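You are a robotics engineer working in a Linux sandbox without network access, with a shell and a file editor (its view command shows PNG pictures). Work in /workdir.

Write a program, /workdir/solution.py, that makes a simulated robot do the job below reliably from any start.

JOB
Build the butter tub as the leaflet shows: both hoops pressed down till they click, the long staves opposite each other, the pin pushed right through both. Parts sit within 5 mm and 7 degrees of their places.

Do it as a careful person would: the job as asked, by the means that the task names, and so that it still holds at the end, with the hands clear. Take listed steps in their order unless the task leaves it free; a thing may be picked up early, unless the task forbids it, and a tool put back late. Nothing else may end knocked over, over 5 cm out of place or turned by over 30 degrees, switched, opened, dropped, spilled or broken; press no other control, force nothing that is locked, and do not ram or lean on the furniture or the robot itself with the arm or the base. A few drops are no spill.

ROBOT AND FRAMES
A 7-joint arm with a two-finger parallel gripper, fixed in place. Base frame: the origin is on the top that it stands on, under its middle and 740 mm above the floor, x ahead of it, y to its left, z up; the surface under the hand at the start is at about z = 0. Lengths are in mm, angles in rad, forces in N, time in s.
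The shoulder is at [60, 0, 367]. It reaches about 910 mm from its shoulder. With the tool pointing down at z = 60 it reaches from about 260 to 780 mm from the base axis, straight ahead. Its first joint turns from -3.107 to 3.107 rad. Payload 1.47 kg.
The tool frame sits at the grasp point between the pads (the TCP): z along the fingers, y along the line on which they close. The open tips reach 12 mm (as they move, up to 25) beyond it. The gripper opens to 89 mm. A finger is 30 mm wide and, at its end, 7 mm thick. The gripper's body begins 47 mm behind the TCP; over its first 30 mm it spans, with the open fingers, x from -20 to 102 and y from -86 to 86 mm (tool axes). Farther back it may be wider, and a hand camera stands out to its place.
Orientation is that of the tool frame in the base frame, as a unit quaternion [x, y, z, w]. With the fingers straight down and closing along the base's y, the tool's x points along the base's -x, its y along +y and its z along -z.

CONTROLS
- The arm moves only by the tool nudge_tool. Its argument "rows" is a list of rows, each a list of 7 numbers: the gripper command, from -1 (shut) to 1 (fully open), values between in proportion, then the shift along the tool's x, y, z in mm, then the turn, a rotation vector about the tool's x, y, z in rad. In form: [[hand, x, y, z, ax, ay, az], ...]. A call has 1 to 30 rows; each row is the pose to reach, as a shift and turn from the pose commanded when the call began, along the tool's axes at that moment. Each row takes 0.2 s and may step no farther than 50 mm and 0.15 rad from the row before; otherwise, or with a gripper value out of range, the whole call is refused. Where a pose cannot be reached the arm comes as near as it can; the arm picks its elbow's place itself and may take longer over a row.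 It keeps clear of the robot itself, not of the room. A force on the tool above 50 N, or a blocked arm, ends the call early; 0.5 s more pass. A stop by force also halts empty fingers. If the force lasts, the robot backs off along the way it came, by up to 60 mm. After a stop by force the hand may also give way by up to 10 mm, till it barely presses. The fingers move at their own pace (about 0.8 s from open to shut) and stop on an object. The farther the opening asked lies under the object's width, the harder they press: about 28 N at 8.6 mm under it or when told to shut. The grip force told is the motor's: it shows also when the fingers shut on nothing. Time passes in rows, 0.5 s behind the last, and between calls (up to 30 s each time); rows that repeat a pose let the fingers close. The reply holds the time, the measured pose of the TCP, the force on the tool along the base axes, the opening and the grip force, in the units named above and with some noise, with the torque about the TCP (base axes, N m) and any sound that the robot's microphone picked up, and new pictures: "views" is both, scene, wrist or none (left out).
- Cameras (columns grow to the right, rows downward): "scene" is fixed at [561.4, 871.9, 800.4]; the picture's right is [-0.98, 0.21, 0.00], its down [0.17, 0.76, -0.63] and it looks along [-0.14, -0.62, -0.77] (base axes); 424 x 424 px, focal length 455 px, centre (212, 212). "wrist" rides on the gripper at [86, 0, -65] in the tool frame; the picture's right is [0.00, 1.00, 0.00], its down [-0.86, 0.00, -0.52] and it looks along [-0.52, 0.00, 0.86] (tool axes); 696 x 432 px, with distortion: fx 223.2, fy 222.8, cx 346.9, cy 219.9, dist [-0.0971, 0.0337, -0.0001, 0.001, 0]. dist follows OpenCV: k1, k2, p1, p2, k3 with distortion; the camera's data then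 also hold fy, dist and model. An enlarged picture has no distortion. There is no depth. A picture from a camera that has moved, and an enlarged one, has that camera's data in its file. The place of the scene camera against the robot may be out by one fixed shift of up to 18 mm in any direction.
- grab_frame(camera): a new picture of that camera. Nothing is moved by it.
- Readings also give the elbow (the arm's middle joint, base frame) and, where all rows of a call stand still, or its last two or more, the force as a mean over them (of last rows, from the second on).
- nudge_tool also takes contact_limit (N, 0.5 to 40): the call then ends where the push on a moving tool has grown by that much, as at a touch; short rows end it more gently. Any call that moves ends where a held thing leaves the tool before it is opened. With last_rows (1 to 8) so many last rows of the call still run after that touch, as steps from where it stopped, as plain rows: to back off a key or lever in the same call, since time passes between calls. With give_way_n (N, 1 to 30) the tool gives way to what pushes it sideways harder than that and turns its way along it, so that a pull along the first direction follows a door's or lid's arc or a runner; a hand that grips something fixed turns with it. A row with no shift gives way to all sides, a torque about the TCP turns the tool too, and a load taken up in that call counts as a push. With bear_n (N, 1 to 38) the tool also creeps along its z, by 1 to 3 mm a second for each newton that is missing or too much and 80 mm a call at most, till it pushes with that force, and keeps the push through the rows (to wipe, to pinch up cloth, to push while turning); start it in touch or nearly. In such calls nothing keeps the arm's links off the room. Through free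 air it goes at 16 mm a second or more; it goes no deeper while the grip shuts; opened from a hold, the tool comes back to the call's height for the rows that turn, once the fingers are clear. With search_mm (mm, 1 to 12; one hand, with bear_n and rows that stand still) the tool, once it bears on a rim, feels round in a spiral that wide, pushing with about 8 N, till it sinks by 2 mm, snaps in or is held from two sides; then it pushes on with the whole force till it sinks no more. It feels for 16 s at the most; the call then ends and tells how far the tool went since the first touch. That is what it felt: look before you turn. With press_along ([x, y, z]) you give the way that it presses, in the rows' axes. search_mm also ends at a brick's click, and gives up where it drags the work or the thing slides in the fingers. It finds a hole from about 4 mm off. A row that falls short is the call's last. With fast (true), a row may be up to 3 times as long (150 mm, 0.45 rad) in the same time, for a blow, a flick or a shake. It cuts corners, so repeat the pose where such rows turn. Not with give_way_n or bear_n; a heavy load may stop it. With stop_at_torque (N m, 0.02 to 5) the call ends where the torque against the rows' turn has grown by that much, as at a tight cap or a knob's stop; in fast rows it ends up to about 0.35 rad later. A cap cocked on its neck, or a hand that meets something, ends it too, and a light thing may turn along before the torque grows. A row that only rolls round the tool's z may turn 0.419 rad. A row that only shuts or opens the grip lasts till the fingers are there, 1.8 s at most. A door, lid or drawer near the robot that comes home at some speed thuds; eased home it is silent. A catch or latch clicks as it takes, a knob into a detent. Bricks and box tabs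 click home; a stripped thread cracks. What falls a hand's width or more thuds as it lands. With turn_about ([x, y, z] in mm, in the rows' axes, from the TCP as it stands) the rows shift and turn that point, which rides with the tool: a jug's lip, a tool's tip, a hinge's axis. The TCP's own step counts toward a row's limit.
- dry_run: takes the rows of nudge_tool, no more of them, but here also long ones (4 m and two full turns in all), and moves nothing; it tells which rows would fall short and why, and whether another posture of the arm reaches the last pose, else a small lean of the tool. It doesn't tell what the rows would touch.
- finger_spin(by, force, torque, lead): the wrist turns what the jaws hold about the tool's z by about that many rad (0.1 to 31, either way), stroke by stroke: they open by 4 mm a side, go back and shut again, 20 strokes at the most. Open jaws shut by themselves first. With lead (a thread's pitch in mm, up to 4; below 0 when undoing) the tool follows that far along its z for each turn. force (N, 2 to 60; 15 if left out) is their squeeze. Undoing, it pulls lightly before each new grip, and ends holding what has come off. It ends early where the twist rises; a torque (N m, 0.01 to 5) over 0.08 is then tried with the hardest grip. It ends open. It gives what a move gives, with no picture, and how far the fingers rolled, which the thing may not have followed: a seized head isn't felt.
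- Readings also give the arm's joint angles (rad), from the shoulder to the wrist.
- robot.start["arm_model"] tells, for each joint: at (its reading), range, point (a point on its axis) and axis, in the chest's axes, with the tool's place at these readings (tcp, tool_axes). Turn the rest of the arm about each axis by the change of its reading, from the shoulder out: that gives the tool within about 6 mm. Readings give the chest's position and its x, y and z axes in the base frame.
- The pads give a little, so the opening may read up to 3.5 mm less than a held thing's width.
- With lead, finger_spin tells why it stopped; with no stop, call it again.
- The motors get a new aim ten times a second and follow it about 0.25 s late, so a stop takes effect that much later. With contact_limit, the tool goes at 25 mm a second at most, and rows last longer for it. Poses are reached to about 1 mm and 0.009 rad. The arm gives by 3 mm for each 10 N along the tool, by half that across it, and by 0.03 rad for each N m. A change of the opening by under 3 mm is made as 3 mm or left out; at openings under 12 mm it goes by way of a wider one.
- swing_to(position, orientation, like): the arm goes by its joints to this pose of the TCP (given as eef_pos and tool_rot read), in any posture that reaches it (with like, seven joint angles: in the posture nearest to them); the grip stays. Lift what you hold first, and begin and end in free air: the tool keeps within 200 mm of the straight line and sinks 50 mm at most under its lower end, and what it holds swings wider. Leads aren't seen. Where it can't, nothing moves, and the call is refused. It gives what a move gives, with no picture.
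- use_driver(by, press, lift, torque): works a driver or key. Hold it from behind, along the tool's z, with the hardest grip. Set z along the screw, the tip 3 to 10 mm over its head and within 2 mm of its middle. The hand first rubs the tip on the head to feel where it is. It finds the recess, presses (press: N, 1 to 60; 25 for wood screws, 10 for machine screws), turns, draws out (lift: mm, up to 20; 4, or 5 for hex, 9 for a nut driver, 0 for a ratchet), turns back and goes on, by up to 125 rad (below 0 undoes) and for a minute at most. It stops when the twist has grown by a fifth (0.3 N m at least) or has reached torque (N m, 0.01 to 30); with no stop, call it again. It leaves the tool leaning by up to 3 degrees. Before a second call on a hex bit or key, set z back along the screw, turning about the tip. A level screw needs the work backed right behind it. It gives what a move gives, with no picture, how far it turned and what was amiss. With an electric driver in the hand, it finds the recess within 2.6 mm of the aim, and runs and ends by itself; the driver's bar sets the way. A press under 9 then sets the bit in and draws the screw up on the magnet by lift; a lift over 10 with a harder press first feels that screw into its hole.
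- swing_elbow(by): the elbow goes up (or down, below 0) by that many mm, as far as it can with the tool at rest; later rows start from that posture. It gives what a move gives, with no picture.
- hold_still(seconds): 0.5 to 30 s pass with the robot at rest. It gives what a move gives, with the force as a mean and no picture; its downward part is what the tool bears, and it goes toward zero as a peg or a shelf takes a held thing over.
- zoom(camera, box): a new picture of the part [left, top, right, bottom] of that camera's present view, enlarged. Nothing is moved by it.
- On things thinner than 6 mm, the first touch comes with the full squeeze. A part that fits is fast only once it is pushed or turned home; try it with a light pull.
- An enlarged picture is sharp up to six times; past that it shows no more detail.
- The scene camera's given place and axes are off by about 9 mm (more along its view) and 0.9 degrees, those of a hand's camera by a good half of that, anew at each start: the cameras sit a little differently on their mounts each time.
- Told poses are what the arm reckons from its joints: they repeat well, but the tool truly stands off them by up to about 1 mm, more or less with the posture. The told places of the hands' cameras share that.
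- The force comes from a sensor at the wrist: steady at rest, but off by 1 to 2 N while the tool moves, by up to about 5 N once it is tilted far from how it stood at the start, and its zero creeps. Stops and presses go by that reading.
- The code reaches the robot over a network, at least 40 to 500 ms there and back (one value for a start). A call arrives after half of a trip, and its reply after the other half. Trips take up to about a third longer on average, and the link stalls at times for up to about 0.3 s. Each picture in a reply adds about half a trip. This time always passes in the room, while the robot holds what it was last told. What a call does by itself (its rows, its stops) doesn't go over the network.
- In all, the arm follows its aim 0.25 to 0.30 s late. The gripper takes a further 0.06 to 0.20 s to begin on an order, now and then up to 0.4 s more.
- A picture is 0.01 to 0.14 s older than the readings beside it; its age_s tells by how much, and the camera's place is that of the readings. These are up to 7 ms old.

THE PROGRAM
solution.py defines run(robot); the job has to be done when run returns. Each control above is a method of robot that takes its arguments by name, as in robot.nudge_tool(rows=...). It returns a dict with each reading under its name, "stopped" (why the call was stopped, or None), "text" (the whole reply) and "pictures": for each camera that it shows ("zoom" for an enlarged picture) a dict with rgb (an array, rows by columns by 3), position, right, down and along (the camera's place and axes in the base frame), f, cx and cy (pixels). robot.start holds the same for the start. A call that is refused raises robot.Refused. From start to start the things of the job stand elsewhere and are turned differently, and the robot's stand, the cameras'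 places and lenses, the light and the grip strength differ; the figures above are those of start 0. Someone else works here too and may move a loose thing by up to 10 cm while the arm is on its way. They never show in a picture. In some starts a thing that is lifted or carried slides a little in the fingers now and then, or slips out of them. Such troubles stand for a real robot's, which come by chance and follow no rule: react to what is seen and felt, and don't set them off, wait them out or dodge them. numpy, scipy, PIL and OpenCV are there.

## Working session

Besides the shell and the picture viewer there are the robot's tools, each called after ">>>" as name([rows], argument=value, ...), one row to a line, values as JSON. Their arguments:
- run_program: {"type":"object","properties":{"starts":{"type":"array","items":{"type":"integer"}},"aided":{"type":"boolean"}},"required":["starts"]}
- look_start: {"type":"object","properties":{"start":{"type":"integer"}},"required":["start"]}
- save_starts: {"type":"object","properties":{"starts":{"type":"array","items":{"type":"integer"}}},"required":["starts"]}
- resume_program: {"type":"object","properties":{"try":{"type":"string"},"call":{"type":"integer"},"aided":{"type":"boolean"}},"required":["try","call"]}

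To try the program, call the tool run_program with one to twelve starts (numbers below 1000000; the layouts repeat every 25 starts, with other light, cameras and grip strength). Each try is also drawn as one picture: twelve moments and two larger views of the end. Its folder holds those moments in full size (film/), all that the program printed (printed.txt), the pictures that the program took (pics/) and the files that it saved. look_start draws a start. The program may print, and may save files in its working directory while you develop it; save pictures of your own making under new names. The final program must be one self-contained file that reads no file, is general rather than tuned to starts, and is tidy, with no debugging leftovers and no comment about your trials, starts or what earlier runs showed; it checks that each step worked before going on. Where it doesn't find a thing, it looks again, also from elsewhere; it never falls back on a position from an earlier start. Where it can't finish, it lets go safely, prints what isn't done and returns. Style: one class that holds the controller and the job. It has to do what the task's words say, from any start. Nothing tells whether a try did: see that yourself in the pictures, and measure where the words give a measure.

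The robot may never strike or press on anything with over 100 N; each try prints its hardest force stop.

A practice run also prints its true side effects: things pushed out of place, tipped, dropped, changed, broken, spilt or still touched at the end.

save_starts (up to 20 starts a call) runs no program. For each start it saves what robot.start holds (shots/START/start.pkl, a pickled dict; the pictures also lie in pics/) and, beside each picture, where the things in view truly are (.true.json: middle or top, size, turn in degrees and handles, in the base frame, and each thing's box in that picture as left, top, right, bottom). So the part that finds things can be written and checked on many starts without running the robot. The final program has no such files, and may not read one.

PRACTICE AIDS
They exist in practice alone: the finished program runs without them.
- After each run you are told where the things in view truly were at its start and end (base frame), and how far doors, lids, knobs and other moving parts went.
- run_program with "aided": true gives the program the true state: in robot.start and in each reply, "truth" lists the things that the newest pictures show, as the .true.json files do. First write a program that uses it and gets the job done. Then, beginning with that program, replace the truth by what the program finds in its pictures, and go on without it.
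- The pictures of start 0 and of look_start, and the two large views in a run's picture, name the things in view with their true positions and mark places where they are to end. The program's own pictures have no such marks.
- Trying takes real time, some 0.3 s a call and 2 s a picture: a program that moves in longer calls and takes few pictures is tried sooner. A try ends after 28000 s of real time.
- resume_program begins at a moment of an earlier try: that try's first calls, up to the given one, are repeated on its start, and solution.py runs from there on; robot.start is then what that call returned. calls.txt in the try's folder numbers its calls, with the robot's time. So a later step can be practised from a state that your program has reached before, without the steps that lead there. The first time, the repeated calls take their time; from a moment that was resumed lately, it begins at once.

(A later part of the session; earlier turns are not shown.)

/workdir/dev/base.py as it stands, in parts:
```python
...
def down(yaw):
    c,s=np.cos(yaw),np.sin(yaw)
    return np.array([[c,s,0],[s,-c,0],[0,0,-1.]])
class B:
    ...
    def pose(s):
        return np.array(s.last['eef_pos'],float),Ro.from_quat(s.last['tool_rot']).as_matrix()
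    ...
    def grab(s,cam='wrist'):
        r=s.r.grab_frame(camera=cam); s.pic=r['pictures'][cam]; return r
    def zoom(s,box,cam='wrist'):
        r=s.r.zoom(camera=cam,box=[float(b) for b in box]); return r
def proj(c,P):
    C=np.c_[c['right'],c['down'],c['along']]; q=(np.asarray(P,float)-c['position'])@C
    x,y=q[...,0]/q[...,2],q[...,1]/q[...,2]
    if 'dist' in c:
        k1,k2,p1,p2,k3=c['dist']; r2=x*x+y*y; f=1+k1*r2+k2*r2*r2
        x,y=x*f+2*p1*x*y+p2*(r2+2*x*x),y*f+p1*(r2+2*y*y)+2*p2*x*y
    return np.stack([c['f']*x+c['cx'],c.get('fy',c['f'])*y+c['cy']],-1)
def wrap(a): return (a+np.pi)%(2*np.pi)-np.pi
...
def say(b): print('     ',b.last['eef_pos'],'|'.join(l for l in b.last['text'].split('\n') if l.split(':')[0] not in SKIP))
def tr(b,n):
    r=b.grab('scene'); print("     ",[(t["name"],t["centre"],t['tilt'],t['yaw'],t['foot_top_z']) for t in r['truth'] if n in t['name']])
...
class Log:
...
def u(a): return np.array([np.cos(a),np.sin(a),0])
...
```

>>> resume_program(try="011_start1", call=34, aided=true)

```text
start 1: the program ran to its end; ended at 90 s after 28 calls; force stops 0; side effects: bt pin is still touched; picture: runs/025_start1/film.png
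truly, at the start (base frame, mm): long stave middle [397.0, 580.0, 77.0], turned -86.0 degrees; short stave middle [308.0, 573.0, 58.0], turned -86.0 degrees; short stave middle [312.0, 504.0, 58.0], turned -86.0 degrees; short stave middle [317.0, 434.0, 58.0], turned -86.0 degrees; long stave middle [411.0, 370.0, 77.0], turned -86.0 degrees; short stave middle [322.0, 364.0, 58.0], turned -86.0 degrees; short stave middle [402.0, 510.0, 58.0], turned -86.0 degrees; short stave middle [407.0, 440.0, 58.0], turned -86.0 degrees; tub lid middle [168.0, 701.0, 17.0], turned -1.0 degrees; locking pin middle [405.0, -37.0, 22.0], turned -77.0 degrees; wide hoop middle [272.0, 54.0, 14.0], turned -85.0 degrees; narrow hoop middle [205.0, -139.0, 10.0], turned -61.0 degrees; stave stand middle [359.0, 472.0, 11.0], turned -86.0 degrees; tub bottom middle [270.0, 230.0, 15.0], turned -90.0 degrees
truly, at the end (base frame, mm): long stave middle [397.0, 580.0, 77.0], turned -86.0 degrees; short stave middle [308.0, 573.0, 58.0], turned -86.0 degrees; short stave middle [312.0, 504.0, 58.0], turned -86.0 degrees; short stave middle [317.0, 434.0, 58.0], turned -86.0 degrees; long stave middle [411.0, 370.0, 77.0], turned -86.0 degrees; short stave middle [322.0, 364.0, 58.0], turned -86.0 degrees; short stave middle [402.0, 510.0, 58.0], turned -86.0 degrees; short stave middle [407.0, 440.0, 58.0], turned -86.0 degrees; tub lid middle [168.0, 701.0, 17.0], turned -1.0 degrees; locking pin middle [279.0, 257.0, 50.0], turned 5.0 degrees; wide hoop middle [270.0, 231.0, 26.0], turned -85.0 degrees; narrow hoop middle [205.0, -139.0, 10.0], turned -61.0 degrees; tub bottom middle [270.0, 231.0, 15.0], turned -90.0 degrees; stave stand middle [359.0, 472.0, 11.0], turned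 -86.0 degrees; tub leaflet middle [565.0, 291.0, 133.0], turned -92.0 degrees; pin rest middle [404.0, -33.0, 12.0], turned -77.0 degrees
35 61.4:1.2/0.02 61.3:6.2/0.00 61.2:8.7/0.02 60.6:11.2/-0.01 60.6:14.4/0.00 60.4:19.7/-0.03 60.2:21.5/-0.03
      [('wide hoop', [270.0, 231.0, 27.0], 1, -85.0, [12.0, 42.0])]
  !! nudge_tool ['heard: snap']
27 61.0:0.6/0.06 60.9:2.7/0.05 60.7:8.4/0.03 60.7:10.8/0.02 60.4:12.7/0.01 60.2:19.1/-0.04 59.0:19.3/0.02
      [('wide hoop', [270.0, 231.0, 26.0], 0, -85.0, [12.0, 40.0])]
```

```bash
cd /workdir
cat >> dev/base.py <<'E'
def chord(b,c,A,off,ztip,Ps,H=0,tilt=.04,up=40):
    e=u(A); R=down(A+np.pi if abs(wrap(np.arctan2(c[1],c[0]-60)-A-np.pi))<2.4 else A)
    R=Ro.from_rotvec(-np.cross(Z,e)*tilt).as_matrix()@R
    p=c+e*off+Z*(ztip+12)
    b.qtravel(p+Z*up,R); b.qgo(p+Z*4); a=b.pose()[0]; d=p+Z*4-a; d[2]=0; p=p+d; b.qgo(p+Z*2,hold=2)
    F0=np.array(b.last['mean force']); M0=np.array(b.last['moment']); o=[]; F=np.zeros(3); s=False
    for P in Ps:
        T=Z*P+e*H*P/Ps[-1]; p=p-(T-F)/[7,7,2.9]
        b.qgo(p,hold=3,step=3); F=np.array(b.last['mean force'])-F0; M=np.array(b.last['moment'])-M0; a=b.pose()[0]
        o.append('z%.1f P%.0f H%.0f T%.0f x%.0f|'%(a[2],F[2],F@e,F@np.cross(Z,e),(a-c)@e-M@np.cross(Z,e)*1000/max(F[2],1)))
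        if 'snap' in b.last['text'] or b.last['stopped']: s=True; break
    print(round(np.degrees(A)),*o); tr(b,'hoop')
    b.qgo(b.pose()[0]+Z*3); b.qgo(b.pose()[0]+Z*up); return s
E
cat > solution.py <<'E'
import sys; sys.path.insert(0,'/workdir/dev')
from base import *
def run(robot):
    b=B(Log(robot)); c=np.array([270.3,230.3,0.]); b.qgrip(1)
    for a,H in ((50,0),(72,0),(95,0),(50,10),(72,10),(95,10)):
        if chord(b,c,np.radians(a),48,41,(6,14,22,28,34,38,41,43),H): break
E
```

```text
(no output)
```

>>> resume_program(try="011_start1", call=34, aided=true)

```text
start 1: the program ran to its end; ended at 187 s after 85 calls; force stops 0; side effects: none; picture: runs/026_start1/film.png
truly, at the start (base frame, mm): long stave middle [397.0, 580.0, 77.0], turned -86.0 degrees; short stave middle [308.0, 573.0, 58.0], turned -86.0 degrees; short stave middle [312.0, 504.0, 58.0], turned -86.0 degrees; short stave middle [317.0, 434.0, 58.0], turned -86.0 degrees; long stave middle [411.0, 370.0, 77.0], turned -86.0 degrees; short stave middle [322.0, 364.0, 58.0], turned -86.0 degrees; short stave middle [402.0, 510.0, 58.0], turned -86.0 degrees; short stave middle [407.0, 440.0, 58.0], turned -86.0 degrees; tub lid middle [168.0, 701.0, 17.0], turned -1.0 degrees; locking pin middle [405.0, -37.0, 22.0], turned -77.0 degrees; wide hoop middle [272.0, 54.0, 14.0], turned -85.0 degrees; narrow hoop middle [205.0, -139.0, 10.0], turned -61.0 degrees; stave stand middle [359.0, 472.0, 11.0], turned -86.0 degrees; tub bottom middle [270.0, 230.0, 15.0], turned -90.0 degrees
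truly, at the end (base frame, mm): long stave middle [397.0, 580.0, 77.0], turned -86.0 degrees; short stave middle [308.0, 573.0, 58.0], turned -86.0 degrees; short stave middle [312.0, 504.0, 58.0], turned -86.0 degrees; short stave middle [317.0, 434.0, 58.0], turned -86.0 degrees; long stave middle [411.0, 370.0, 77.0], turned -86.0 degrees; short stave middle [322.0, 364.0, 58.0], turned -86.0 degrees; short stave middle [402.0, 510.0, 58.0], turned -86.0 degrees; short stave middle [407.0, 440.0, 58.0], turned -86.0 degrees; tub lid middle [168.0, 701.0, 17.0], turned -1.0 degrees; wide hoop middle [271.0, 231.0, 27.0], turned -87.0 degrees; narrow hoop middle [205.0, -139.0, 10.0], turned -61.0 degrees; tub bottom middle [271.0, 231.0, 15.0], turned -90.0 degrees; stave stand middle [359.0, 472.0, 11.0], turned -86.0 degrees; tub leaflet middle [565.0, 291.0, 133.0], turned -92.0 degrees
50 z52.7 P5 H-1 T-0 x52| z52.6 P14 H-4 T-0 x48| z51.9 P19 H-6 T0 x49| z51.8 P28 H-7 T1 x49| z51.7 P33 H-7 T1 x50| z51.7 P34 H-5 T0 x50| z51.6 P41 H-6 T1 x50| z51.6 P41 H-6 T1 x50|
      [('wide hoop', [271.0, 231.0, 27.0], 1, -85.0, [12.0, 42.0]), ('narrow hoop', [205.0, -139.0, 10.0], 0, -61.0, [0.0, 19.0])]
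72 z52.6 P6 H-2 T0 x52| z52.2 P11 H-2 T2 x51| z51.9 P23 H-5 T3 x49| z51.9 P27 H-6 T2 x49| z51.8 P32 H-6 T3 x49| z51.7 P38 H-7 T2 x49| z51.4 P39 H-5 T3 x50| z51.4 P42 H-6 T3 x50|
      [('wide hoop', [271.0, 231.0, 27.0], 1, -85.0, [12.0, 42.0]), ('narrow hoop', [205.0, -139.0, 10.0], 0, -61.0, [0.0, 19.0])]
95 z52.8 P5 H-1 T1 x57| z51.8 P11 H-2 T2 x50| z51.5 P22 H-6 T4 x50| z51.4 P26 H-5 T5 x50| z51.3 P31 H-5 T5 x52| z51.1 P36 H-6 T5 x52| z51.0 P41 H-5 T6 x52| z50.9 P42 H-5 T5 x52|
      [('wide hoop', [271.0, 231.0, 27.0], 1, -85.0, [12.0, 42.0]), ('narrow hoop', [205.0, -139.0, 10.0], 0, -61.0, [0.0, 19.0])]
50 z52.6 P5 H-1 T-0 x45| z52.4 P13 H-1 T1 x49| z51.9 P20 H-4 T-0 x48| z51.7 P28 H-5 T0 x48| z51.7 P31 H-3 T1 x49| z51.6 P35 H-2 T1 x50| z51.6 P40 H-2 T1 x50| z51.5 P41 H-0 T1 x50|
      [('wide hoop', [271.0, 231.0, 27.0], 1, -85.0, [12.0, 42.0]), ('narrow hoop', [205.0, -139.0, 10.0], 0, -61.0, [0.0, 19.0])]
72 z52.7 P6 H-1 T1 x38| z52.1 P13 H-1 T2 x45| z52.0 P20 H-3 T2 x46| z51.9 P28 H-2 T2 x48| z51.8 P34 H-3 T2 x48| z51.7 P36 H-1 T2 x49| z51.6 P40 H0 T3 x49| z51.6 P42 H1 T2 x49|
      [('wide hoop', [271.0, 231.0, 27.0], 1, -85.0, [12.0, 42.0]), ('narrow hoop', [205.0, -139.0, 10.0], 0, -61.0, [0.0, 19.0])]
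95 z52.9 P4 H-1 T1 x48| z51.9 P11 H-1 T3 x50| z51.7 P20 H-2 T4 x51| z51.5 P27 H-2 T4 x52| z51.4 P32 H-1 T4 x51| z51.1 P36 H0 T5 x52| z51.1 P38 H2 T6 x53| z51.0 P43 H3 T7 x53|
      [('wide hoop', [271.0, 231.0, 27.0], 1, -86.0, [12.0, 42.0]), ('narrow hoop', [205.0, -139.0, 10.0], 0, -61.0, [0.0, 19.0])]
```

```bash
cd /workdir && cat > solution.py <<'E'
import sys; sys.path.insert(0,'/workdir/dev')
from base import *
def run(robot):
    b=B(Log(robot)); c=np.array([270.3,230.3,0.]); b.qgrip(1)
    cam=b.grab('scene')['pictures']['scene']; print(cam['position'],cam['along'])
    P=np.array([330,300,330.]); v=P-cam['position']; v/=np.linalg.norm(v); az=np.arctan2(v[1],v[0]); el=np.arcsin(-v[2]); print(az,el)
    b.qgo(c+[70,0,250])
    s=np.cross(Z,u(az))
    T=Ro.from_rotvec(s*el).as_matrix()
    for k,g in ((1,1),(1,-1),(0,-1),(0,1),(2,1)):
        R=T@down(az+np.pi-k*np.pi/2)
        b.qtravel(P,R); b.qgrip(g); say(b)
        x=proj(cam,P+R@[20,0,-45]); f=455*110/np.linalg.norm(P-cam['position'])
        r=b.zoom([x[0]-f,x[1]-f,x[0]+f,x[1]+f],'scene'); b.shots.append(dict(pic=r['pictures']['zoom'],p=b.last['eef_pos'],q=b.last['tool_rot']))
    pickle.dump(b.shots,open('hand.pkl','wb'))
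E
```

```text
(no output)
```

>>> resume_program(try="011_start1", call=34, aided=true)

```text
start 1: the program ran to its end; ended at 83 s after 19 calls; force stops 0; side effects: none; picture: runs/027_start1/film.png
truly, at the start (base frame, mm): long stave middle [397.0, 580.0, 77.0], turned -86.0 degrees; short stave middle [308.0, 573.0, 58.0], turned -86.0 degrees; short stave middle [312.0, 504.0, 58.0], turned -86.0 degrees; short stave middle [317.0, 434.0, 58.0], turned -86.0 degrees; long stave middle [411.0, 370.0, 77.0], turned -86.0 degrees; short stave middle [322.0, 364.0, 58.0], turned -86.0 degrees; short stave middle [402.0, 510.0, 58.0], turned -86.0 degrees; short stave middle [407.0, 440.0, 58.0], turned -86.0 degrees; tub lid middle [168.0, 701.0, 17.0], turned -1.0 degrees; locking pin middle [405.0, -37.0, 22.0], turned -77.0 degrees; wide hoop middle [272.0, 54.0, 14.0], turned -85.0 degrees; narrow hoop middle [205.0, -139.0, 10.0], turned -61.0 degrees; stave stand middle [359.0, 472.0, 11.0], turned -86.0 degrees; tub bottom middle [270.0, 230.0, 15.0], turned -90.0 degrees
truly, at the end (base frame, mm): long stave middle [397.0, 580.0, 77.0], turned -86.0 degrees; short stave middle [308.0, 573.0, 58.0], turned -86.0 degrees; short stave middle [312.0, 504.0, 58.0], turned -86.0 degrees; short stave middle [317.0, 434.0, 58.0], turned -86.0 degrees; long stave middle [411.0, 370.0, 77.0], turned -86.0 degrees; short stave middle [322.0, 364.0, 58.0], turned -86.0 degrees; short stave middle [402.0, 510.0, 58.0], turned -86.0 degrees; short stave middle [407.0, 440.0, 58.0], turned -86.0 degrees; tub lid middle [168.0, 701.0, 17.0], turned -1.0 degrees; locking pin middle [405.0, -37.0, 22.0], turned -77.0 degrees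; wide hoop middle [270.0, 230.0, 27.0], turned -85.0 degrees; narrow hoop middle [205.0, -139.0, 10.0], turned -61.0 degrees; tub bottom middle [270.0, 230.0, 15.0], turned -90.0 degrees; tub leaflet middle [565.0, 291.0, 133.0], turned -92.0 degrees; stave stand middle [359.0, 472.0, 11.0], turned -86.0 degrees
[-199.5 1091.7 1102. ] [ 0.324 -0.527 -0.786]
-0.9813086190713904 0.6811360580256669
      [331.9, 300.3, 330.1] mean force: [-0.22, -0.03, 0.02]|moment: [0.0, -0.03, -0.01]|opening: 88.7
      [331.9, 300.3, 330.0] mean force: [-0.24, -0.03, 0.01]|moment: [0.0, -0.03, -0.01]|opening: 0.0
      [332.0, 300.5, 329.9] mean force: [-0.17, -0.04, -0.23]|moment: [0.03, -0.01, 0.0]|opening: 0.0
      [332.0, 300.5, 329.9] mean force: [-0.14, -0.06, -0.2]|moment: [0.03, -0.01, 0.0]|opening: 88.7
      [331.4, 300.1, 329.4] mean force: [-0.13, -0.11, -0.26]|moment: [0.07, -0.01, -0.01]|opening: 88.7
```

```bash
cd /workdir && cat > dev/hand.py <<'E'
import pickle,cv2,numpy as np,sys
sys.path.insert(0,'dev'); from base import *
S=pickle.load(open('runs/027_start1/hand.pkl','rb')); out=[]
for k,s in enumerate(S[:4]):
    R=Ro.from_quat(s['q']).as_matrix(); p=np.array(s['p']); im=cv2.resize(s['pic']['rgb'][:,:,::-1],None,fx=2,fy=2,interpolation=cv2.INTER_CUBIC)
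    im=(255*(im/255.)**.6).astype('u1')
    for a in range(-100,121,20):
        for z in range(-140,41,20):
            v=[a,0,z] if k<2 else [0,a,z]
            x=proj(s['pic'],p+R@v)*2; cv2.circle(im,tuple(np.int32(x)),4 if a==z==0 else 2,(0,0,255),-1)
    out.append(im)
cv2.imwrite('dev/a.png',np.vstack([np.hstack(out[:2]),np.hstack(out[2:])]))
E
python3 dev/hand.py
```

```text
(no output)
```

View /workdir/dev/a.png

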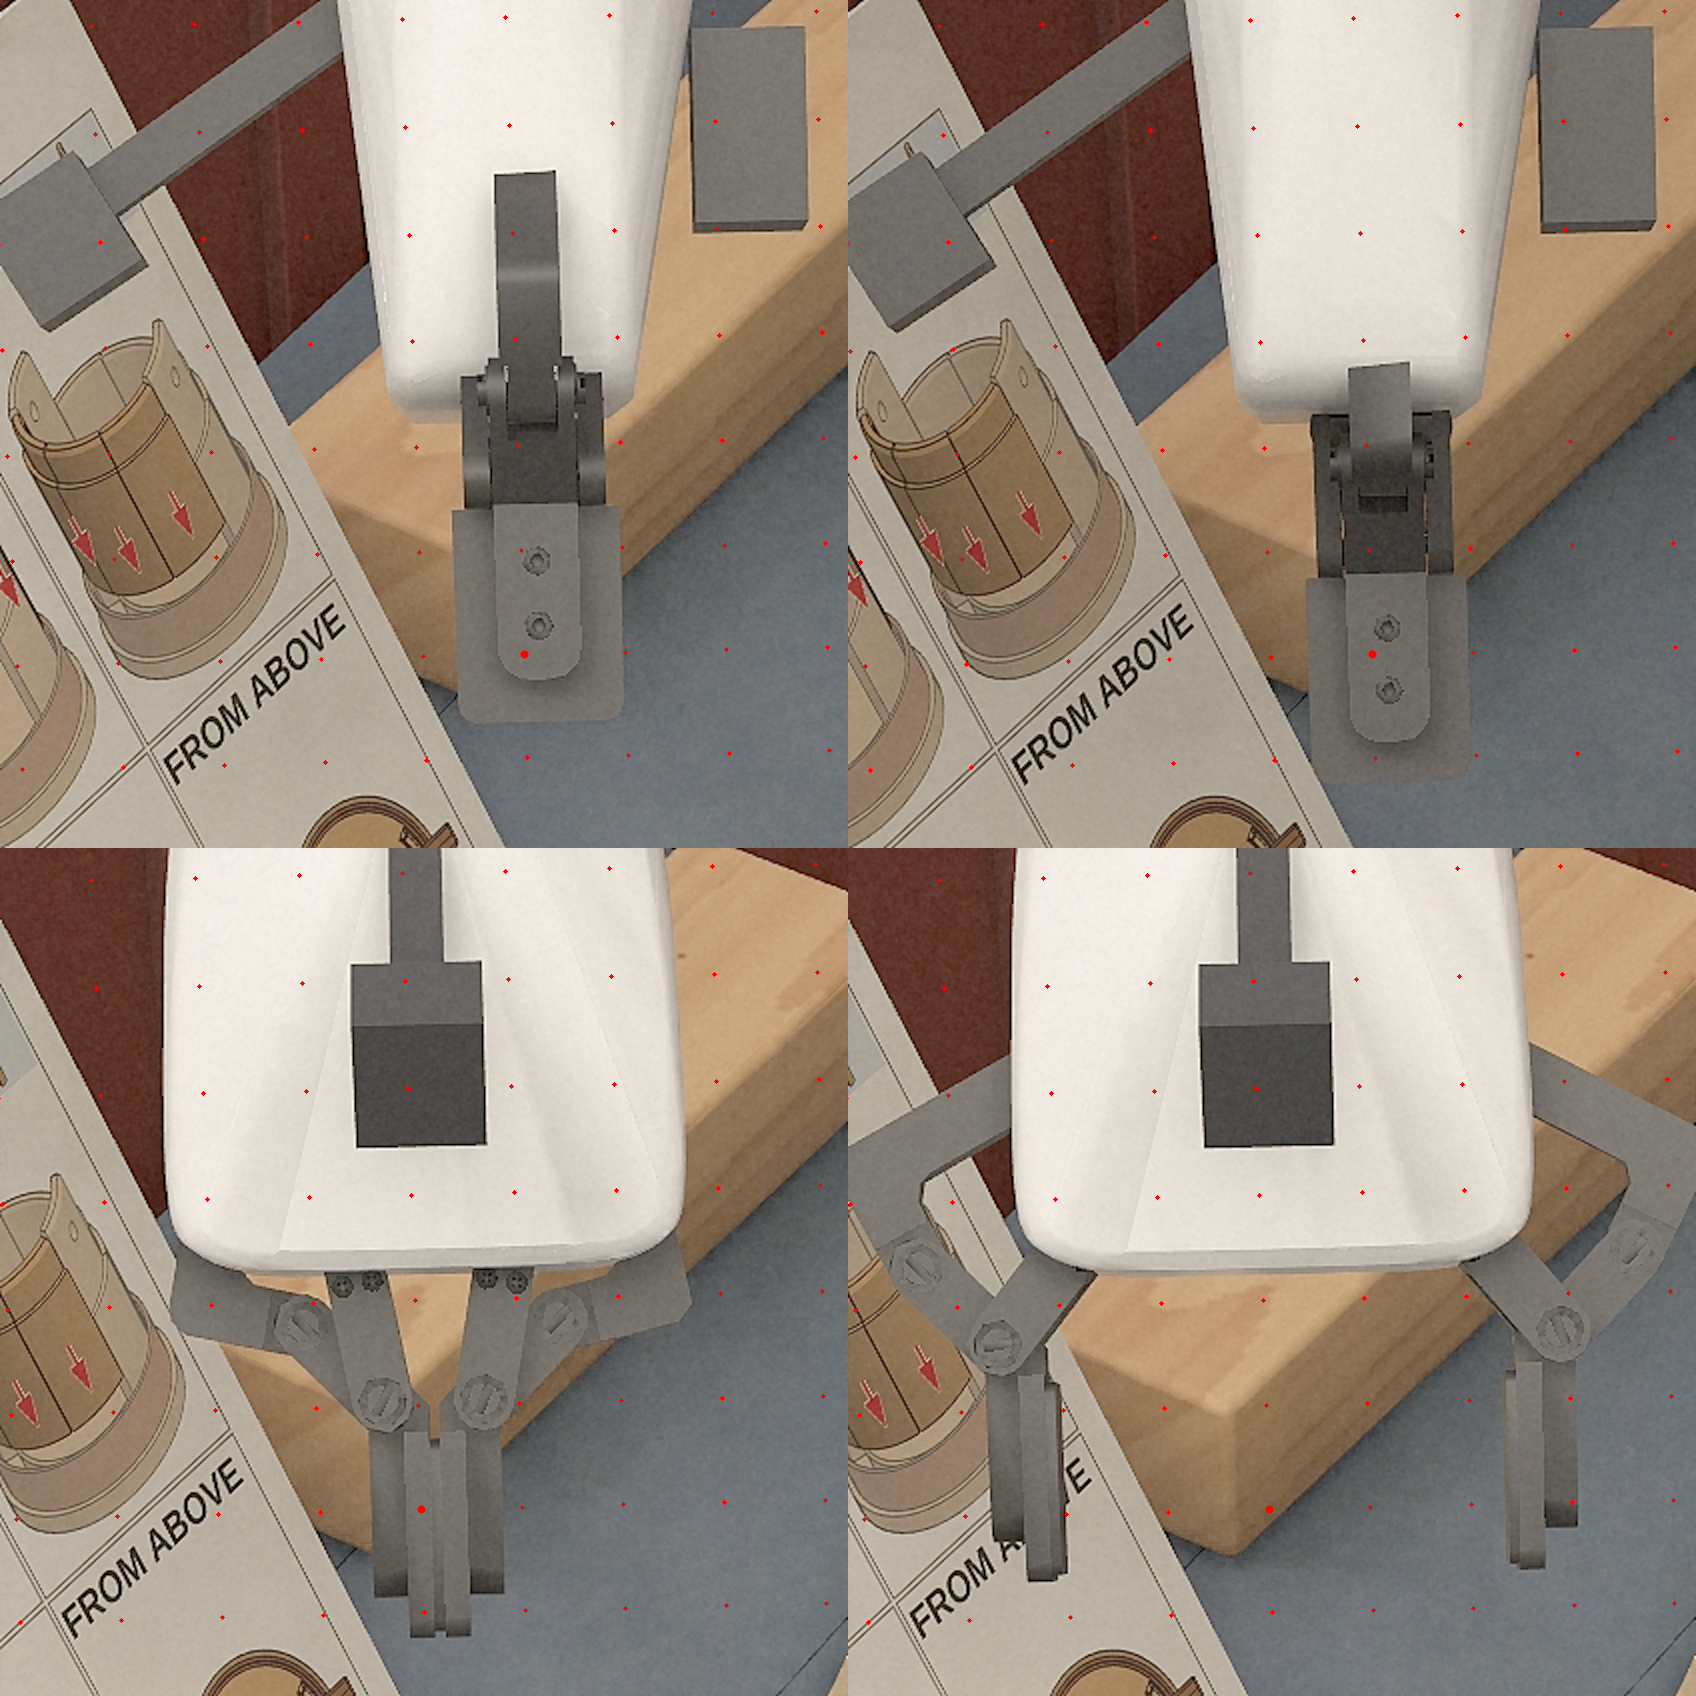

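```bash
cd /workdir && sed -i 's|p=p-(T-F)/\[7,7,2.9\]|dz=(T-F)[2]/2.6; p=p-(T-F)*[.25,.25,0]-Z*dz-u(np.arctan2(c[1],c[0]-60))*dz*.3|' dev/base.py && cat > solution.py <<'E'
import sys; sys.path.insert(0,'/workdir/dev')
from base import *
def run(robot):
    b=B(Log(robot)); c=np.array([270.3,230.3,0.]); b.qgrip(1)
    for a,H in ((19,0),(-4,0),(-26,0),(-26,6)):
        if chord(b,c,np.radians(a),63,114.4,(4,10,16,22,28,33,37,40,43,45),H,up=60): break
        b.grab()
E
```

```text
(no output)
```

>>> resume_program(try="023_start1", call=191, aided=true)

```text
start 1: the program ran to its end; ended at 449 s after 69 calls; force stops 0; side effects: none; picture: runs/028_start1/film.png
truly, at the start (base frame, mm): long stave middle [397.0, 580.0, 77.0], turned -86.0 degrees; short stave middle [308.0, 573.0, 58.0], turned -86.0 degrees; short stave middle [312.0, 504.0, 58.0], turned -86.0 degrees; short stave middle [317.0, 434.0, 58.0], turned -86.0 degrees; long stave middle [411.0, 370.0, 77.0], turned -86.0 degrees; short stave middle [322.0, 364.0, 58.0], turned -86.0 degrees; short stave middle [402.0, 510.0, 58.0], turned -86.0 degrees; short stave middle [407.0, 440.0, 58.0], turned -86.0 degrees; tub lid middle [168.0, 701.0, 17.0], turned -1.0 degrees; locking pin middle [405.0, -37.0, 22.0], turned -77.0 degrees; wide hoop middle [272.0, 54.0, 14.0], turned -85.0 degrees; narrow hoop middle [205.0, -139.0, 10.0], turned -61.0 degrees; stave stand middle [359.0, 472.0, 11.0], turned -86.0 degrees; tub bottom middle [270.0, 230.0, 15.0], turned -90.0 degrees
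truly, at the end (base frame, mm): long stave middle [271.0, 290.0, 85.0], turned 180.0 degrees; short stave middle [211.0, 231.0, 66.0], turned -91.0 degrees; short stave middle [229.0, 273.0, 66.0], turned -135.0 degrees; short stave middle [312.0, 273.0, 66.0], turned 135.0 degrees; long stave middle [270.0, 171.0, 85.0], turned 0.0 degrees; short stave middle [311.0, 189.0, 66.0], turned 44.0 degrees; short stave middle [228.0, 188.0, 66.0], turned -45.0 degrees; short stave middle [329.0, 231.0, 66.0], turned 89.0 degrees; tub lid middle [168.0, 701.0, 17.0], turned -1.0 degrees; locking pin middle [405.0, -37.0, 22.0], turned -77.0 degrees; wide hoop middle [271.0, 231.0, 26.0], turned -85.0 degrees; narrow hoop middle [271.0, 231.0, 105.0], turned -27.0 degrees; tub bottom middle [271.0, 231.0, 15.0], turned -90.0 degrees; tub leaflet middle [565.0, 291.0, 133.0], turned -92.0 degrees; pin rest middle [403.0, -34.0, 12.0], turned -78.0 degrees; stave stand middle [359.0, 472.0, 11.0], turned -86.0 degrees
19 z126.2 P4 H0 T0 x45| z126.1 P8 H-0 T1 x47| z125.9 P14 H-1 T-0 x48| z125.4 P21 H-2 T-1 x46| z125.2 P25 H-1 T-1 x49| z125.2 P31 H-2 T-2 x49| z125.1 P37 H-3 T-1 x48| z125.1 P38 H-1 T-1 x50| z125.1 P43 H-2 T-1 x49| z125.1 P44 H-2 T0 x50|
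      [('wide hoop', [271.0, 231.0, 26.0], 0, -85.0, [12.0, 40.0]), ('narrow hoop', [271.0, 231.0, 104.0], 1, -26.0, [93.0, 115.0])]
-4 z126.6 P6 H0 T-1 x46| z125.8 P7 H0 T1 x44| z125.7 P13 H-0 T-0 x45| z125.5 P20 H-1 T-1 x49| z125.5 P27 H-1 T-2 x48| z125.4 P33 H-1 T-2 x48| z125.4 P35 H-1 T-0 x48| z125.3 P39 H-1 T-0 x49| z125.2 P43 H-1 T-1 x49| z125.1 P45 H-2 T-1 x49|
      [('wide hoop', [271.0, 231.0, 26.0], 0, -85.0, [12.0, 40.0]), ('narrow hoop', [272.0, 231.0, 104.0], 1, -26.0, [93.0, 116.0])]
-26 z126.6 P5 H-0 T-1 x61| z125.8 P7 H1 T-1 x57| z125.6 P15 H-1 T-2 x50| z125.5 P20 H-1 T-2 x53| z125.5 P26 H0 T-2 x52| z125.3 P32 H-1 T-2 x51| z125.3 P34 H-1 T-2 x51| z125.0 P41 H-1 T-3 x51| z125.1 P40 H0 T-1 x52| z125.0 P45 H-2 T-2 x51|
      [('wide hoop', [271.0, 231.0, 26.0], 0, -85.0, [12.0, 40.0]), ('narrow hoop', [272.0, 231.0, 104.0], 1, -27.0, [93.0, 116.0])]
-26 z126.7 P4 H-0 T-0 x66| z125.7 P7 H1 T-0 x58| z125.5 P15 H0 T-2 x54| z125.4 P21 H1 T-2 x54| z125.4 P25 H2 T-1 x53| z125.2 P31 H3 T-2 x52| z125.2 P36 H3 T-3 x52| z125.2 P40 H4 T-3 x51| z125.2 P41 H5 T-1 x52| z125.1 P43 H5 T-2 x52|
      [('wide hoop', [271.0, 231.0, 26.0], 0, -85.0, [12.0, 40.0]), ('narrow hoop', [270.0, 231.0, 104.0], 1, -27.0, [93.0, 115.0])]
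```

```bash
cd /workdir && sed -i 's|p=p-(T-F)\*\[.25,.25,0\]|p=p-(T-F)*[.33,.33,0]|' dev/base.py && cat > solution.py <<'E'
import sys; sys.path.insert(0,'/workdir/dev')
from base import *
def run(robot):
    b=B(Log(robot)); c=np.array([270.3,230.3,0.]); b.qgrip(1)
    for a,off,H in ((19,61,0),(19,61,12),(-4,61,12),(-26,61,12),(-26,59.5,12)):
        if chord(b,c,np.radians(a),off,114.4,(4,10,16,22,28,33,37,40,43,44,44),H,up=60): break
        b.grab()
E
```

```text
(no output)
```

>>> resume_program(try="023_start1", call=191, aided=true)

```text
start 1: the program ran to its end; ended at 482 s after 91 calls; force stops 0; side effects: none; picture: runs/029_start1/film.png
truly, at the start (base frame, mm): long stave middle [397.0, 580.0, 77.0], turned -86.0 degrees; short stave middle [308.0, 573.0, 58.0], turned -86.0 degrees; short stave middle [312.0, 504.0, 58.0], turned -86.0 degrees; short stave middle [317.0, 434.0, 58.0], turned -86.0 degrees; long stave middle [411.0, 370.0, 77.0], turned -86.0 degrees; short stave middle [322.0, 364.0, 58.0], turned -86.0 degrees; short stave middle [402.0, 510.0, 58.0], turned -86.0 degrees; short stave middle [407.0, 440.0, 58.0], turned -86.0 degrees; tub lid middle [168.0, 701.0, 17.0], turned -1.0 degrees; locking pin middle [405.0, -37.0, 22.0], turned -77.0 degrees; wide hoop middle [272.0, 54.0, 14.0], turned -85.0 degrees; narrow hoop middle [205.0, -139.0, 10.0], turned -61.0 degrees; stave stand middle [359.0, 472.0, 11.0], turned -86.0 degrees; tub bottom middle [270.0, 230.0, 15.0], turned -90.0 degrees
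truly, at the end (base frame, mm): long stave middle [270.0, 290.0, 85.0], turned 179.0 degrees; short stave middle [209.0, 232.0, 66.0], turned -92.0 degrees; short stave middle [228.0, 273.0, 66.0], turned -136.0 degrees; short stave middle [311.0, 273.0, 66.0], turned 134.0 degrees; long stave middle [267.0, 171.0, 85.0], turned -1.0 degrees; short stave middle [309.0, 188.0, 66.0], turned 44.0 degrees; short stave middle [226.0, 189.0, 66.0], turned -46.0 degrees; short stave middle [328.0, 229.0, 66.0], turned 88.0 degrees; tub lid middle [168.0, 701.0, 17.0], turned -1.0 degrees; locking pin middle [405.0, -37.0, 22.0], turned -77.0 degrees; wide hoop middle [269.0, 231.0, 26.0], turned -85.0 degrees; narrow hoop middle [269.0, 231.0, 105.0], turned -25.0 degrees; tub bottom middle [269.0, 231.0, 15.0], turned -90.0 degrees; tub leaflet middle [565.0, 291.0, 133.0], turned -92.0 degrees; pin rest middle [403.0, -34.0, 12.0], turned -78.0 degrees; stave stand middle [359.0, 472.0, 11.0], turned -86.0 degrees
19 z126.6 P4 H0 T-0 x40| z126.2 P7 H0 T1 x42| z126.0 P14 H-1 T-0 x45| z125.7 P20 H-1 T-1 x45| z125.6 P24 H-1 T-1 x47| z125.5 P33 H-3 T-1 x47| z125.5 P34 H-0 T-0 x47| z125.5 P39 H-2 T-1 x48| z125.5 P42 H-1 T1 x48| z125.4 P44 H-1 T-1 x48| z125.5 P43 H0 T0 x48|
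      [('wide hoop', [271.0, 231.0, 26.0], 0, -85.0, [12.0, 40.0]), ('narrow hoop', [271.0, 231.0, 104.0], 1, -26.0, [93.0, 115.0])]
19 z126.7 P4 H-0 T-0 x60| z126.4 P7 H1 T1 x55| z125.8 P12 H2 T-1 x50| z125.7 P18 H3 T0 x50| z125.6 P26 H3 T-2 x51| z125.6 P30 H5 T-1 x50| z125.5 P34 H6 T-1 x50| z125.6 P37 H8 T-1 x50| z125.5 P42 H9 T0 x50| z125.5 P42 H10 T1 x49| z125.5 P44 H10 T-2 x49|
      [('wide hoop', [269.0, 230.0, 26.0], 0, -85.0, [12.0, 40.0]), ('narrow hoop', [269.0, 230.0, 104.0], 1, -26.0, [93.0, 115.0])]
-4 z126.9 P5 H-0 T-1 x38| z126.5 P8 H1 T-1 x42| z125.9 P12 H2 T-1 x46| z125.8 P20 H4 T-1 x46| z125.7 P27 H4 T-2 x47| z125.7 P31 H6 T-1 x46| z125.6 P35 H8 T-1 x48| z125.6 P39 H8 T-1 x48| z125.4 P41 H11 T-1 x48| z125.3 P42 H11 T-0 x48| z125.3 P45 H11 T-2 x48|
      [('wide hoop', [269.0, 231.0, 26.0], 0, -85.0, [12.0, 40.0]), ('narrow hoop', [268.0, 231.0, 104.0], 1, -26.0, [94.0, 115.0])]
-26 z126.6 P5 H-0 T-1 x42| z126.3 P7 H1 T-1 x48| z125.9 P12 H2 T-0 x48| z125.8 P21 H5 T-2 x49| z125.6 P27 H6 T-2 x49| z125.5 P31 H7 T-3 x49| z125.5 P35 H8 T-2 x49| z125.4 P38 H12 T-2 x50| z125.4 P41 H10 T-1 x49| z125.2 P45 H12 T-3 x49| z124.9 P42 H12 T-1 x48|
      [('wide hoop', [269.0, 231.0, 26.0], 0, -85.0, [12.0, 40.0]), ('narrow hoop', [269.0, 231.0, 104.0], 1, -25.0, [93.0, 115.0])]
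-26 z126.7 P5 H0 T-0 x47| z126.2 P8 H3 T-2 x50| z125.7 P12 H3 T-0 x49| z125.6 P21 H5 T-2 x49| z125.5 P27 H6 T-3 x48| z125.4 P31 H7 T-3 x48| z125.4 P35 H8 T-2 x48| z125.3 P37 H9 T-1 x48| z125.1 P43 H12 T-2 x49| z125.1 P43 H10 T-1 x48| z125.4 P42 H13 T-2 x49|
      [('wide hoop', [269.0, 231.0, 26.0], 0, -85.0, [12.0, 40.0]), ('narrow hoop', [269.0, 231.0, 104.0], 1, -25.0, [93.0, 115.0])]
```

```bash
cd /workdir && cat > solution.py <<'E'
import sys; sys.path.insert(0,'/workdir/dev')
from base import *
def run(robot):
    b=B(Log(robot)); c=np.array([270.3,230.3,0.])
    a=np.radians(-77); R=down(a); e=u(a); p=np.array([405,-37,0.])-11.5*e
    b.qgo(c+[70,0,130]); b.qgrip(-.4)
    b.qtravel(p+[0,0,130],R); b.qgo(p+[0,0,60]); b.qgo(p+[0,0,40],step=10); b.qgrip(-1)
    b.qgo(p+[0,0,130]); R=down(np.radians(5)); e=u(np.radians(95)); rad=u(np.arctan2(230,210))
    b.qtravel(c+[0,0,130],R)
    for off in (48,42,36,30):
        q=c+e*off-10*R[:,0]; b.qgo(q+Z*66); b.qgo(q+Z*63); b.qgrip(-.7); q=q+10*R[:,0]; b.qgo(q+Z*85); b.qgrip(-1); b.qgo(q+Z*75); o=[]
        z=73
        while z>50:
            b.qgo(q+Z*z-rad*.3*(73-z),hold=2); F=np.array(b.last['mean force']); o.append('%.1f:%.1f/%.0f'%(b.last['eef_pos'][2],F[2],F@e)); z-=.8
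            if F[2]>43 or 'snap' in b.last['text']: break
        print(off,*o); s='snap' in b.last['text']; tr(b,'wide'); tr(b,'locking'); b.qgo(b.pose()[0]+Z*12)
        if s: break
        t=[t for t in b.grab('scene')['truth'] if 'locking' in t['name']][0]; q=np.array(t['centre'])*[1,1,0]-11.5*R[:,0]
        b.qgrip(-.5); b.qgo(q+Z*63); b.qgrip(-1); b.qgo(q+Z*70)
E
```

```text
(no output)
```

>>> resume_program(try="011_start1", call=34, aided=true)

```text
start 1: the program ran to its end; ended at 210 s after 117 calls; force stops 0; side effects: none; picture: runs/030_start1/film.png
truly, at the start (base frame, mm): long stave middle [397.0, 580.0, 77.0], turned -86.0 degrees; short stave middle [308.0, 573.0, 58.0], turned -86.0 degrees; short stave middle [312.0, 504.0, 58.0], turned -86.0 degrees; short stave middle [317.0, 434.0, 58.0], turned -86.0 degrees; long stave middle [411.0, 370.0, 77.0], turned -86.0 degrees; short stave middle [322.0, 364.0, 58.0], turned -86.0 degrees; short stave middle [402.0, 510.0, 58.0], turned -86.0 degrees; short stave middle [407.0, 440.0, 58.0], turned -86.0 degrees; tub lid middle [168.0, 701.0, 17.0], turned -1.0 degrees; locking pin middle [405.0, -37.0, 22.0], turned -77.0 degrees; wide hoop middle [272.0, 54.0, 14.0], turned -85.0 degrees; narrow hoop middle [205.0, -139.0, 10.0], turned -61.0 degrees; stave stand middle [359.0, 472.0, 11.0], turned -86.0 degrees; tub bottom middle [270.0, 230.0, 15.0], turned -90.0 degrees
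truly, at the end (base frame, mm): long stave middle [397.0, 580.0, 77.0], turned -86.0 degrees; short stave middle [308.0, 573.0, 58.0], turned -86.0 degrees; short stave middle [312.0, 504.0, 58.0], turned -86.0 degrees; short stave middle [317.0, 434.0, 58.0], turned -86.0 degrees; long stave middle [411.0, 370.0, 77.0], turned -86.0 degrees; short stave middle [322.0, 364.0, 58.0], turned -86.0 degrees; short stave middle [402.0, 510.0, 58.0], turned -86.0 degrees; short stave middle [407.0, 440.0, 58.0], turned -86.0 degrees; tub lid middle [168.0, 701.0, 17.0], turned -1.0 degrees; locking pin middle [270.0, 265.0, 44.0], turned 5.0 degrees; wide hoop middle [271.0, 230.0, 26.0], turned -84.0 degrees; narrow hoop middle [205.0, -139.0, 10.0], turned -61.0 degrees; tub bottom middle [271.0, 230.0, 15.0], turned -90.0 degrees; stave stand middle [359.0, 472.0, 11.0], turned -86.0 degrees; tub leaflet middle [565.0, 291.0, 133.0], turned -92.0 degrees; pin rest middle [404.0, -33.0, 12.0], turned -77.0 degrees
48 73.2:0.0/-0 72.6:1.4/-0 72.5:2.6/0 72.2:5.3/-0 72.2:5.3/0 71.9:7.1/-0 71.7:7.4/0 71.3:9.5/0 71.2:11.9/0 71.2:12.2/-0 71.1:14.7/-0 71.0:16.8/-0 71.0:17.1/-0 71.0:19.0/-0 71.0:21.4/-0 70.9:23.7/-1 70.9:23.4/-1 70.9:26.0/-1 70.8:28.4/-1 70.7:30.6/-1 70.6:30.9/-1 71.1:32.8/-0 71.1:34.7/0 71.0:36.4/0 70.9:39.4/-1 70.9:41.2/-1 70.9:41.4/-1 70.8:44.2/-2
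      [('wide hoop', [270.0, 230.0, 27.0], 1, -85.0, [12.0, 41.0])]
      [('locking pin', [269.0, 280.0, 44.0], 23, 5.0, [32.0, 56.0])]
42 73.2:0.0/-0 72.7:1.4/-0 72.5:2.7/-0 72.4:4.7/-0 72.4:4.9/-0 72.2:7.4/-0 71.6:8.5/0 71.4:9.2/0 71.3:12.2/0 71.3:11.8/0 71.3:14.3/-0 71.2:16.5/-0 71.2:16.7/-0 71.2:18.9/0 71.2:20.8/0 71.0:23.5/-0 71.0:25.2/0 71.0:25.4/1 70.8:28.0/0 70.7:29.9/-0 70.7:29.9/0 70.8:32.4/1 70.6:34.4/0 70.6:36.5/1 70.4:39.0/1 70.6:38.9/1 70.4:40.9/1 70.5:43.8/1
      [('wide hoop', [271.0, 230.0, 27.0], 1, -84.0, [12.0, 41.0])]
      [('locking pin', [270.0, 275.0, 44.0], 63, 5.0, [31.0, 56.0])]
  !! nudge_tool ['heard: snap']
36 73.3:0.1/-0 72.6:1.1/-0 72.5:2.7/-0 72.3:4.7/-0 72.3:5.2/-0 72.2:7.3/-0 72.0:9.4/-1 72.0:9.4/-1 71.4:11.1/-0 71.3:13.9/-1 71.3:14.1/-1 71.3:16.4/-0 71.2:19.0/-0 71.2:18.9/-0 71.1:20.9/-0 70.5:22.7/-0
      [('wide hoop', [271.0, 230.0, 26.0], 0, -84.0, [12.0, 40.0])]
      [('locking pin', [270.0, 266.0, 44.0], 82, 5.0, [33.0, 54.0])]
```

```bash
cd /workdir && cat > solution.py <<'E'
import sys; sys.path.insert(0,'/workdir/dev')
from base import *
def run(robot):
    b=B(Log(robot)); c=np.array([270.3,230.3,0.])
    a=np.radians(-77); R=down(a); e=u(a); p=np.array([405,-37,0.])-11.5*e
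    b.qgo(c+[70,0,130]); b.qgrip(-.4)
    b.qtravel(p+[0,0,130],R); b.qgo(p+[0,0,60]); b.qgo(p+[0,0,40],step=10); b.qgrip(-1)
    b.qgo(p+[0,0,130]); R=down(np.radians(5)); e=u(np.radians(95)); rad=u(np.arctan2(230,210))
    b.qtravel(c+[0,0,130],R)
    for off in (42,40,38,36,34):
        q=c+e*off-10*R[:,0]; b.qgo(q+Z*66); b.qgo(q+Z*63); b.qgrip(-.7); q=q+10*R[:,0]; b.qgo(q+Z*85); b.qgrip(-1); b.qgo(q+Z*75); o=[]
        z=68
        while z>50:
            b.qgo(q+Z*z-rad*.3*(73-z),hold=2); F=np.array(b.last['mean force']); o.append('%.1f:%.1f'%(b.last['eef_pos'][2],F[2])); z-=1
            if F[2]>42 or 'snap' in b.last['text']: break
        print(off,*o); s='snap' in b.last['text']; tr(b,'wide'); tr(b,'locking'); tr(b,'bottom'); b.qgo(b.pose()[0]+Z*12)
        if s: break
        t=[t for t in b.grab('scene')['truth'] if 'locking' in t['name']][0]; q=np.array(t['centre'])*[1,1,0]-11.5*R[:,0]
        b.qgrip(-.5); b.qgo(q+Z*63); b.qgrip(-1); b.qgo(q+Z*70)
E
```

```text
(no output)
```

>>> resume_program(try="011_start1", call=34, aided=true)

```text
start 1: the program ran to its end; ended at 209 s after 122 calls; force stops 0; side effects: none; picture: runs/031_start1/film.png
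truly, at the start (base frame, mm): long stave middle [397.0, 580.0, 77.0], turned -86.0 degrees; short stave middle [308.0, 573.0, 58.0], turned -86.0 degrees; short stave middle [312.0, 504.0, 58.0], turned -86.0 degrees; short stave middle [317.0, 434.0, 58.0], turned -86.0 degrees; long stave middle [411.0, 370.0, 77.0], turned -86.0 degrees; short stave middle [322.0, 364.0, 58.0], turned -86.0 degrees; short stave middle [402.0, 510.0, 58.0], turned -86.0 degrees; short stave middle [407.0, 440.0, 58.0], turned -86.0 degrees; tub lid middle [168.0, 701.0, 17.0], turned -1.0 degrees; locking pin middle [405.0, -37.0, 22.0], turned -77.0 degrees; wide hoop middle [272.0, 54.0, 14.0], turned -85.0 degrees; narrow hoop middle [205.0, -139.0, 10.0], turned -61.0 degrees; stave stand middle [359.0, 472.0, 11.0], turned -86.0 degrees; tub bottom middle [270.0, 230.0, 15.0], turned -90.0 degrees
truly, at the end (base frame, mm): long stave middle [397.0, 580.0, 77.0], turned -86.0 degrees; short stave middle [308.0, 573.0, 58.0], turned -86.0 degrees; short stave middle [312.0, 504.0, 58.0], turned -86.0 degrees; short stave middle [317.0, 434.0, 58.0], turned -86.0 degrees; long stave middle [411.0, 370.0, 77.0], turned -86.0 degrees; short stave middle [322.0, 364.0, 58.0], turned -86.0 degrees; short stave middle [402.0, 510.0, 58.0], turned -86.0 degrees; short stave middle [407.0, 440.0, 58.0], turned -86.0 degrees; tub lid middle [168.0, 701.0, 17.0], turned -1.0 degrees; locking pin middle [271.0, 267.0, 44.0], turned 5.0 degrees; wide hoop middle [271.0, 230.0, 26.0], turned -85.0 degrees; narrow hoop middle [205.0, -139.0, 10.0], turned -61.0 degrees; tub bottom middle [271.0, 230.0, 15.0], turned -90.0 degrees; stave stand middle [359.0, 472.0, 11.0], turned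 -86.0 degrees; tub leaflet middle [565.0, 291.0, 133.0], turned -92.0 degrees; pin rest middle [404.0, -33.0, 12.0], turned -77.0 degrees
42 71.5:8.8 71.5:9.7 71.4:12.3 71.3:14.1 71.2:16.8 71.1:18.7 71.0:21.2 70.8:22.9 71.0:25.4 71.0:27.8 70.9:29.7 70.9:32.9 70.8:35.4 70.8:37.5 70.8:40.0 70.8:42.9
      [('wide hoop', [271.0, 230.0, 27.0], 1, -85.0, [12.0, 41.0])]
      [('locking pin', [270.0, 275.0, 44.0], 23, 4.0, [32.0, 56.0])]
      [('tub bottom', [271.0, 230.0, 15.0], 0, -90.0, [0.0, 30.0])]
40 71.6:8.2 71.5:9.4 71.4:12.2 71.4:14.3 71.2:17.1 71.2:19.1 71.1:21.7 71.1:24.1 71.2:26.7 70.9:28.7 71.0:31.0 70.9:32.8 70.9:35.8 70.9:37.5 70.8:40.6 70.8:43.5
      [('wide hoop', [271.0, 230.0, 27.0], 1, -85.0, [12.0, 41.0])]
      [('locking pin', [270.0, 272.0, 44.0], 0, 5.0, [35.0, 53.0])]
      [('tub bottom', [271.0, 230.0, 15.0], 0, -90.0, [0.0, 30.0])]
38 71.7:8.6 71.4:11.2 71.4:11.2 71.4:13.8 71.4:16.1 71.3:18.7 71.0:21.5 70.9:23.6 70.8:25.5 70.6:27.6 70.8:29.8 70.8:29.7 70.5:33.4 70.6:34.3 70.5:36.5 70.6:39.2 70.4:40.7 70.6:43.5
      [('wide hoop', [271.0, 230.0, 27.0], 1, -85.0, [12.0, 41.0])]
      [('locking pin', [271.0, 273.0, 44.0], 16, 5.0, [32.0, 55.0])]
      [('tub bottom', [271.0, 230.0, 15.0], 0, -90.0, [0.0, 30.0])]
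  !! nudge_tool ['heard: snap']
36 71.7:8.7 71.4:10.9 71.5:11.2 71.4:14.2 71.3:16.8 71.2:18.8 71.2:21.1 70.8:23.0 70.7:24.9
      [('wide hoop', [271.0, 230.0, 26.0], 0, -85.0, [12.0, 40.0])]
      [('locking pin', [270.0, 268.0, 44.0], 28, 5.0, [31.0, 56.0])]
      [('tub bottom', [271.0, 230.0, 15.0], 0, -90.0, [0.0, 30.0])]
```

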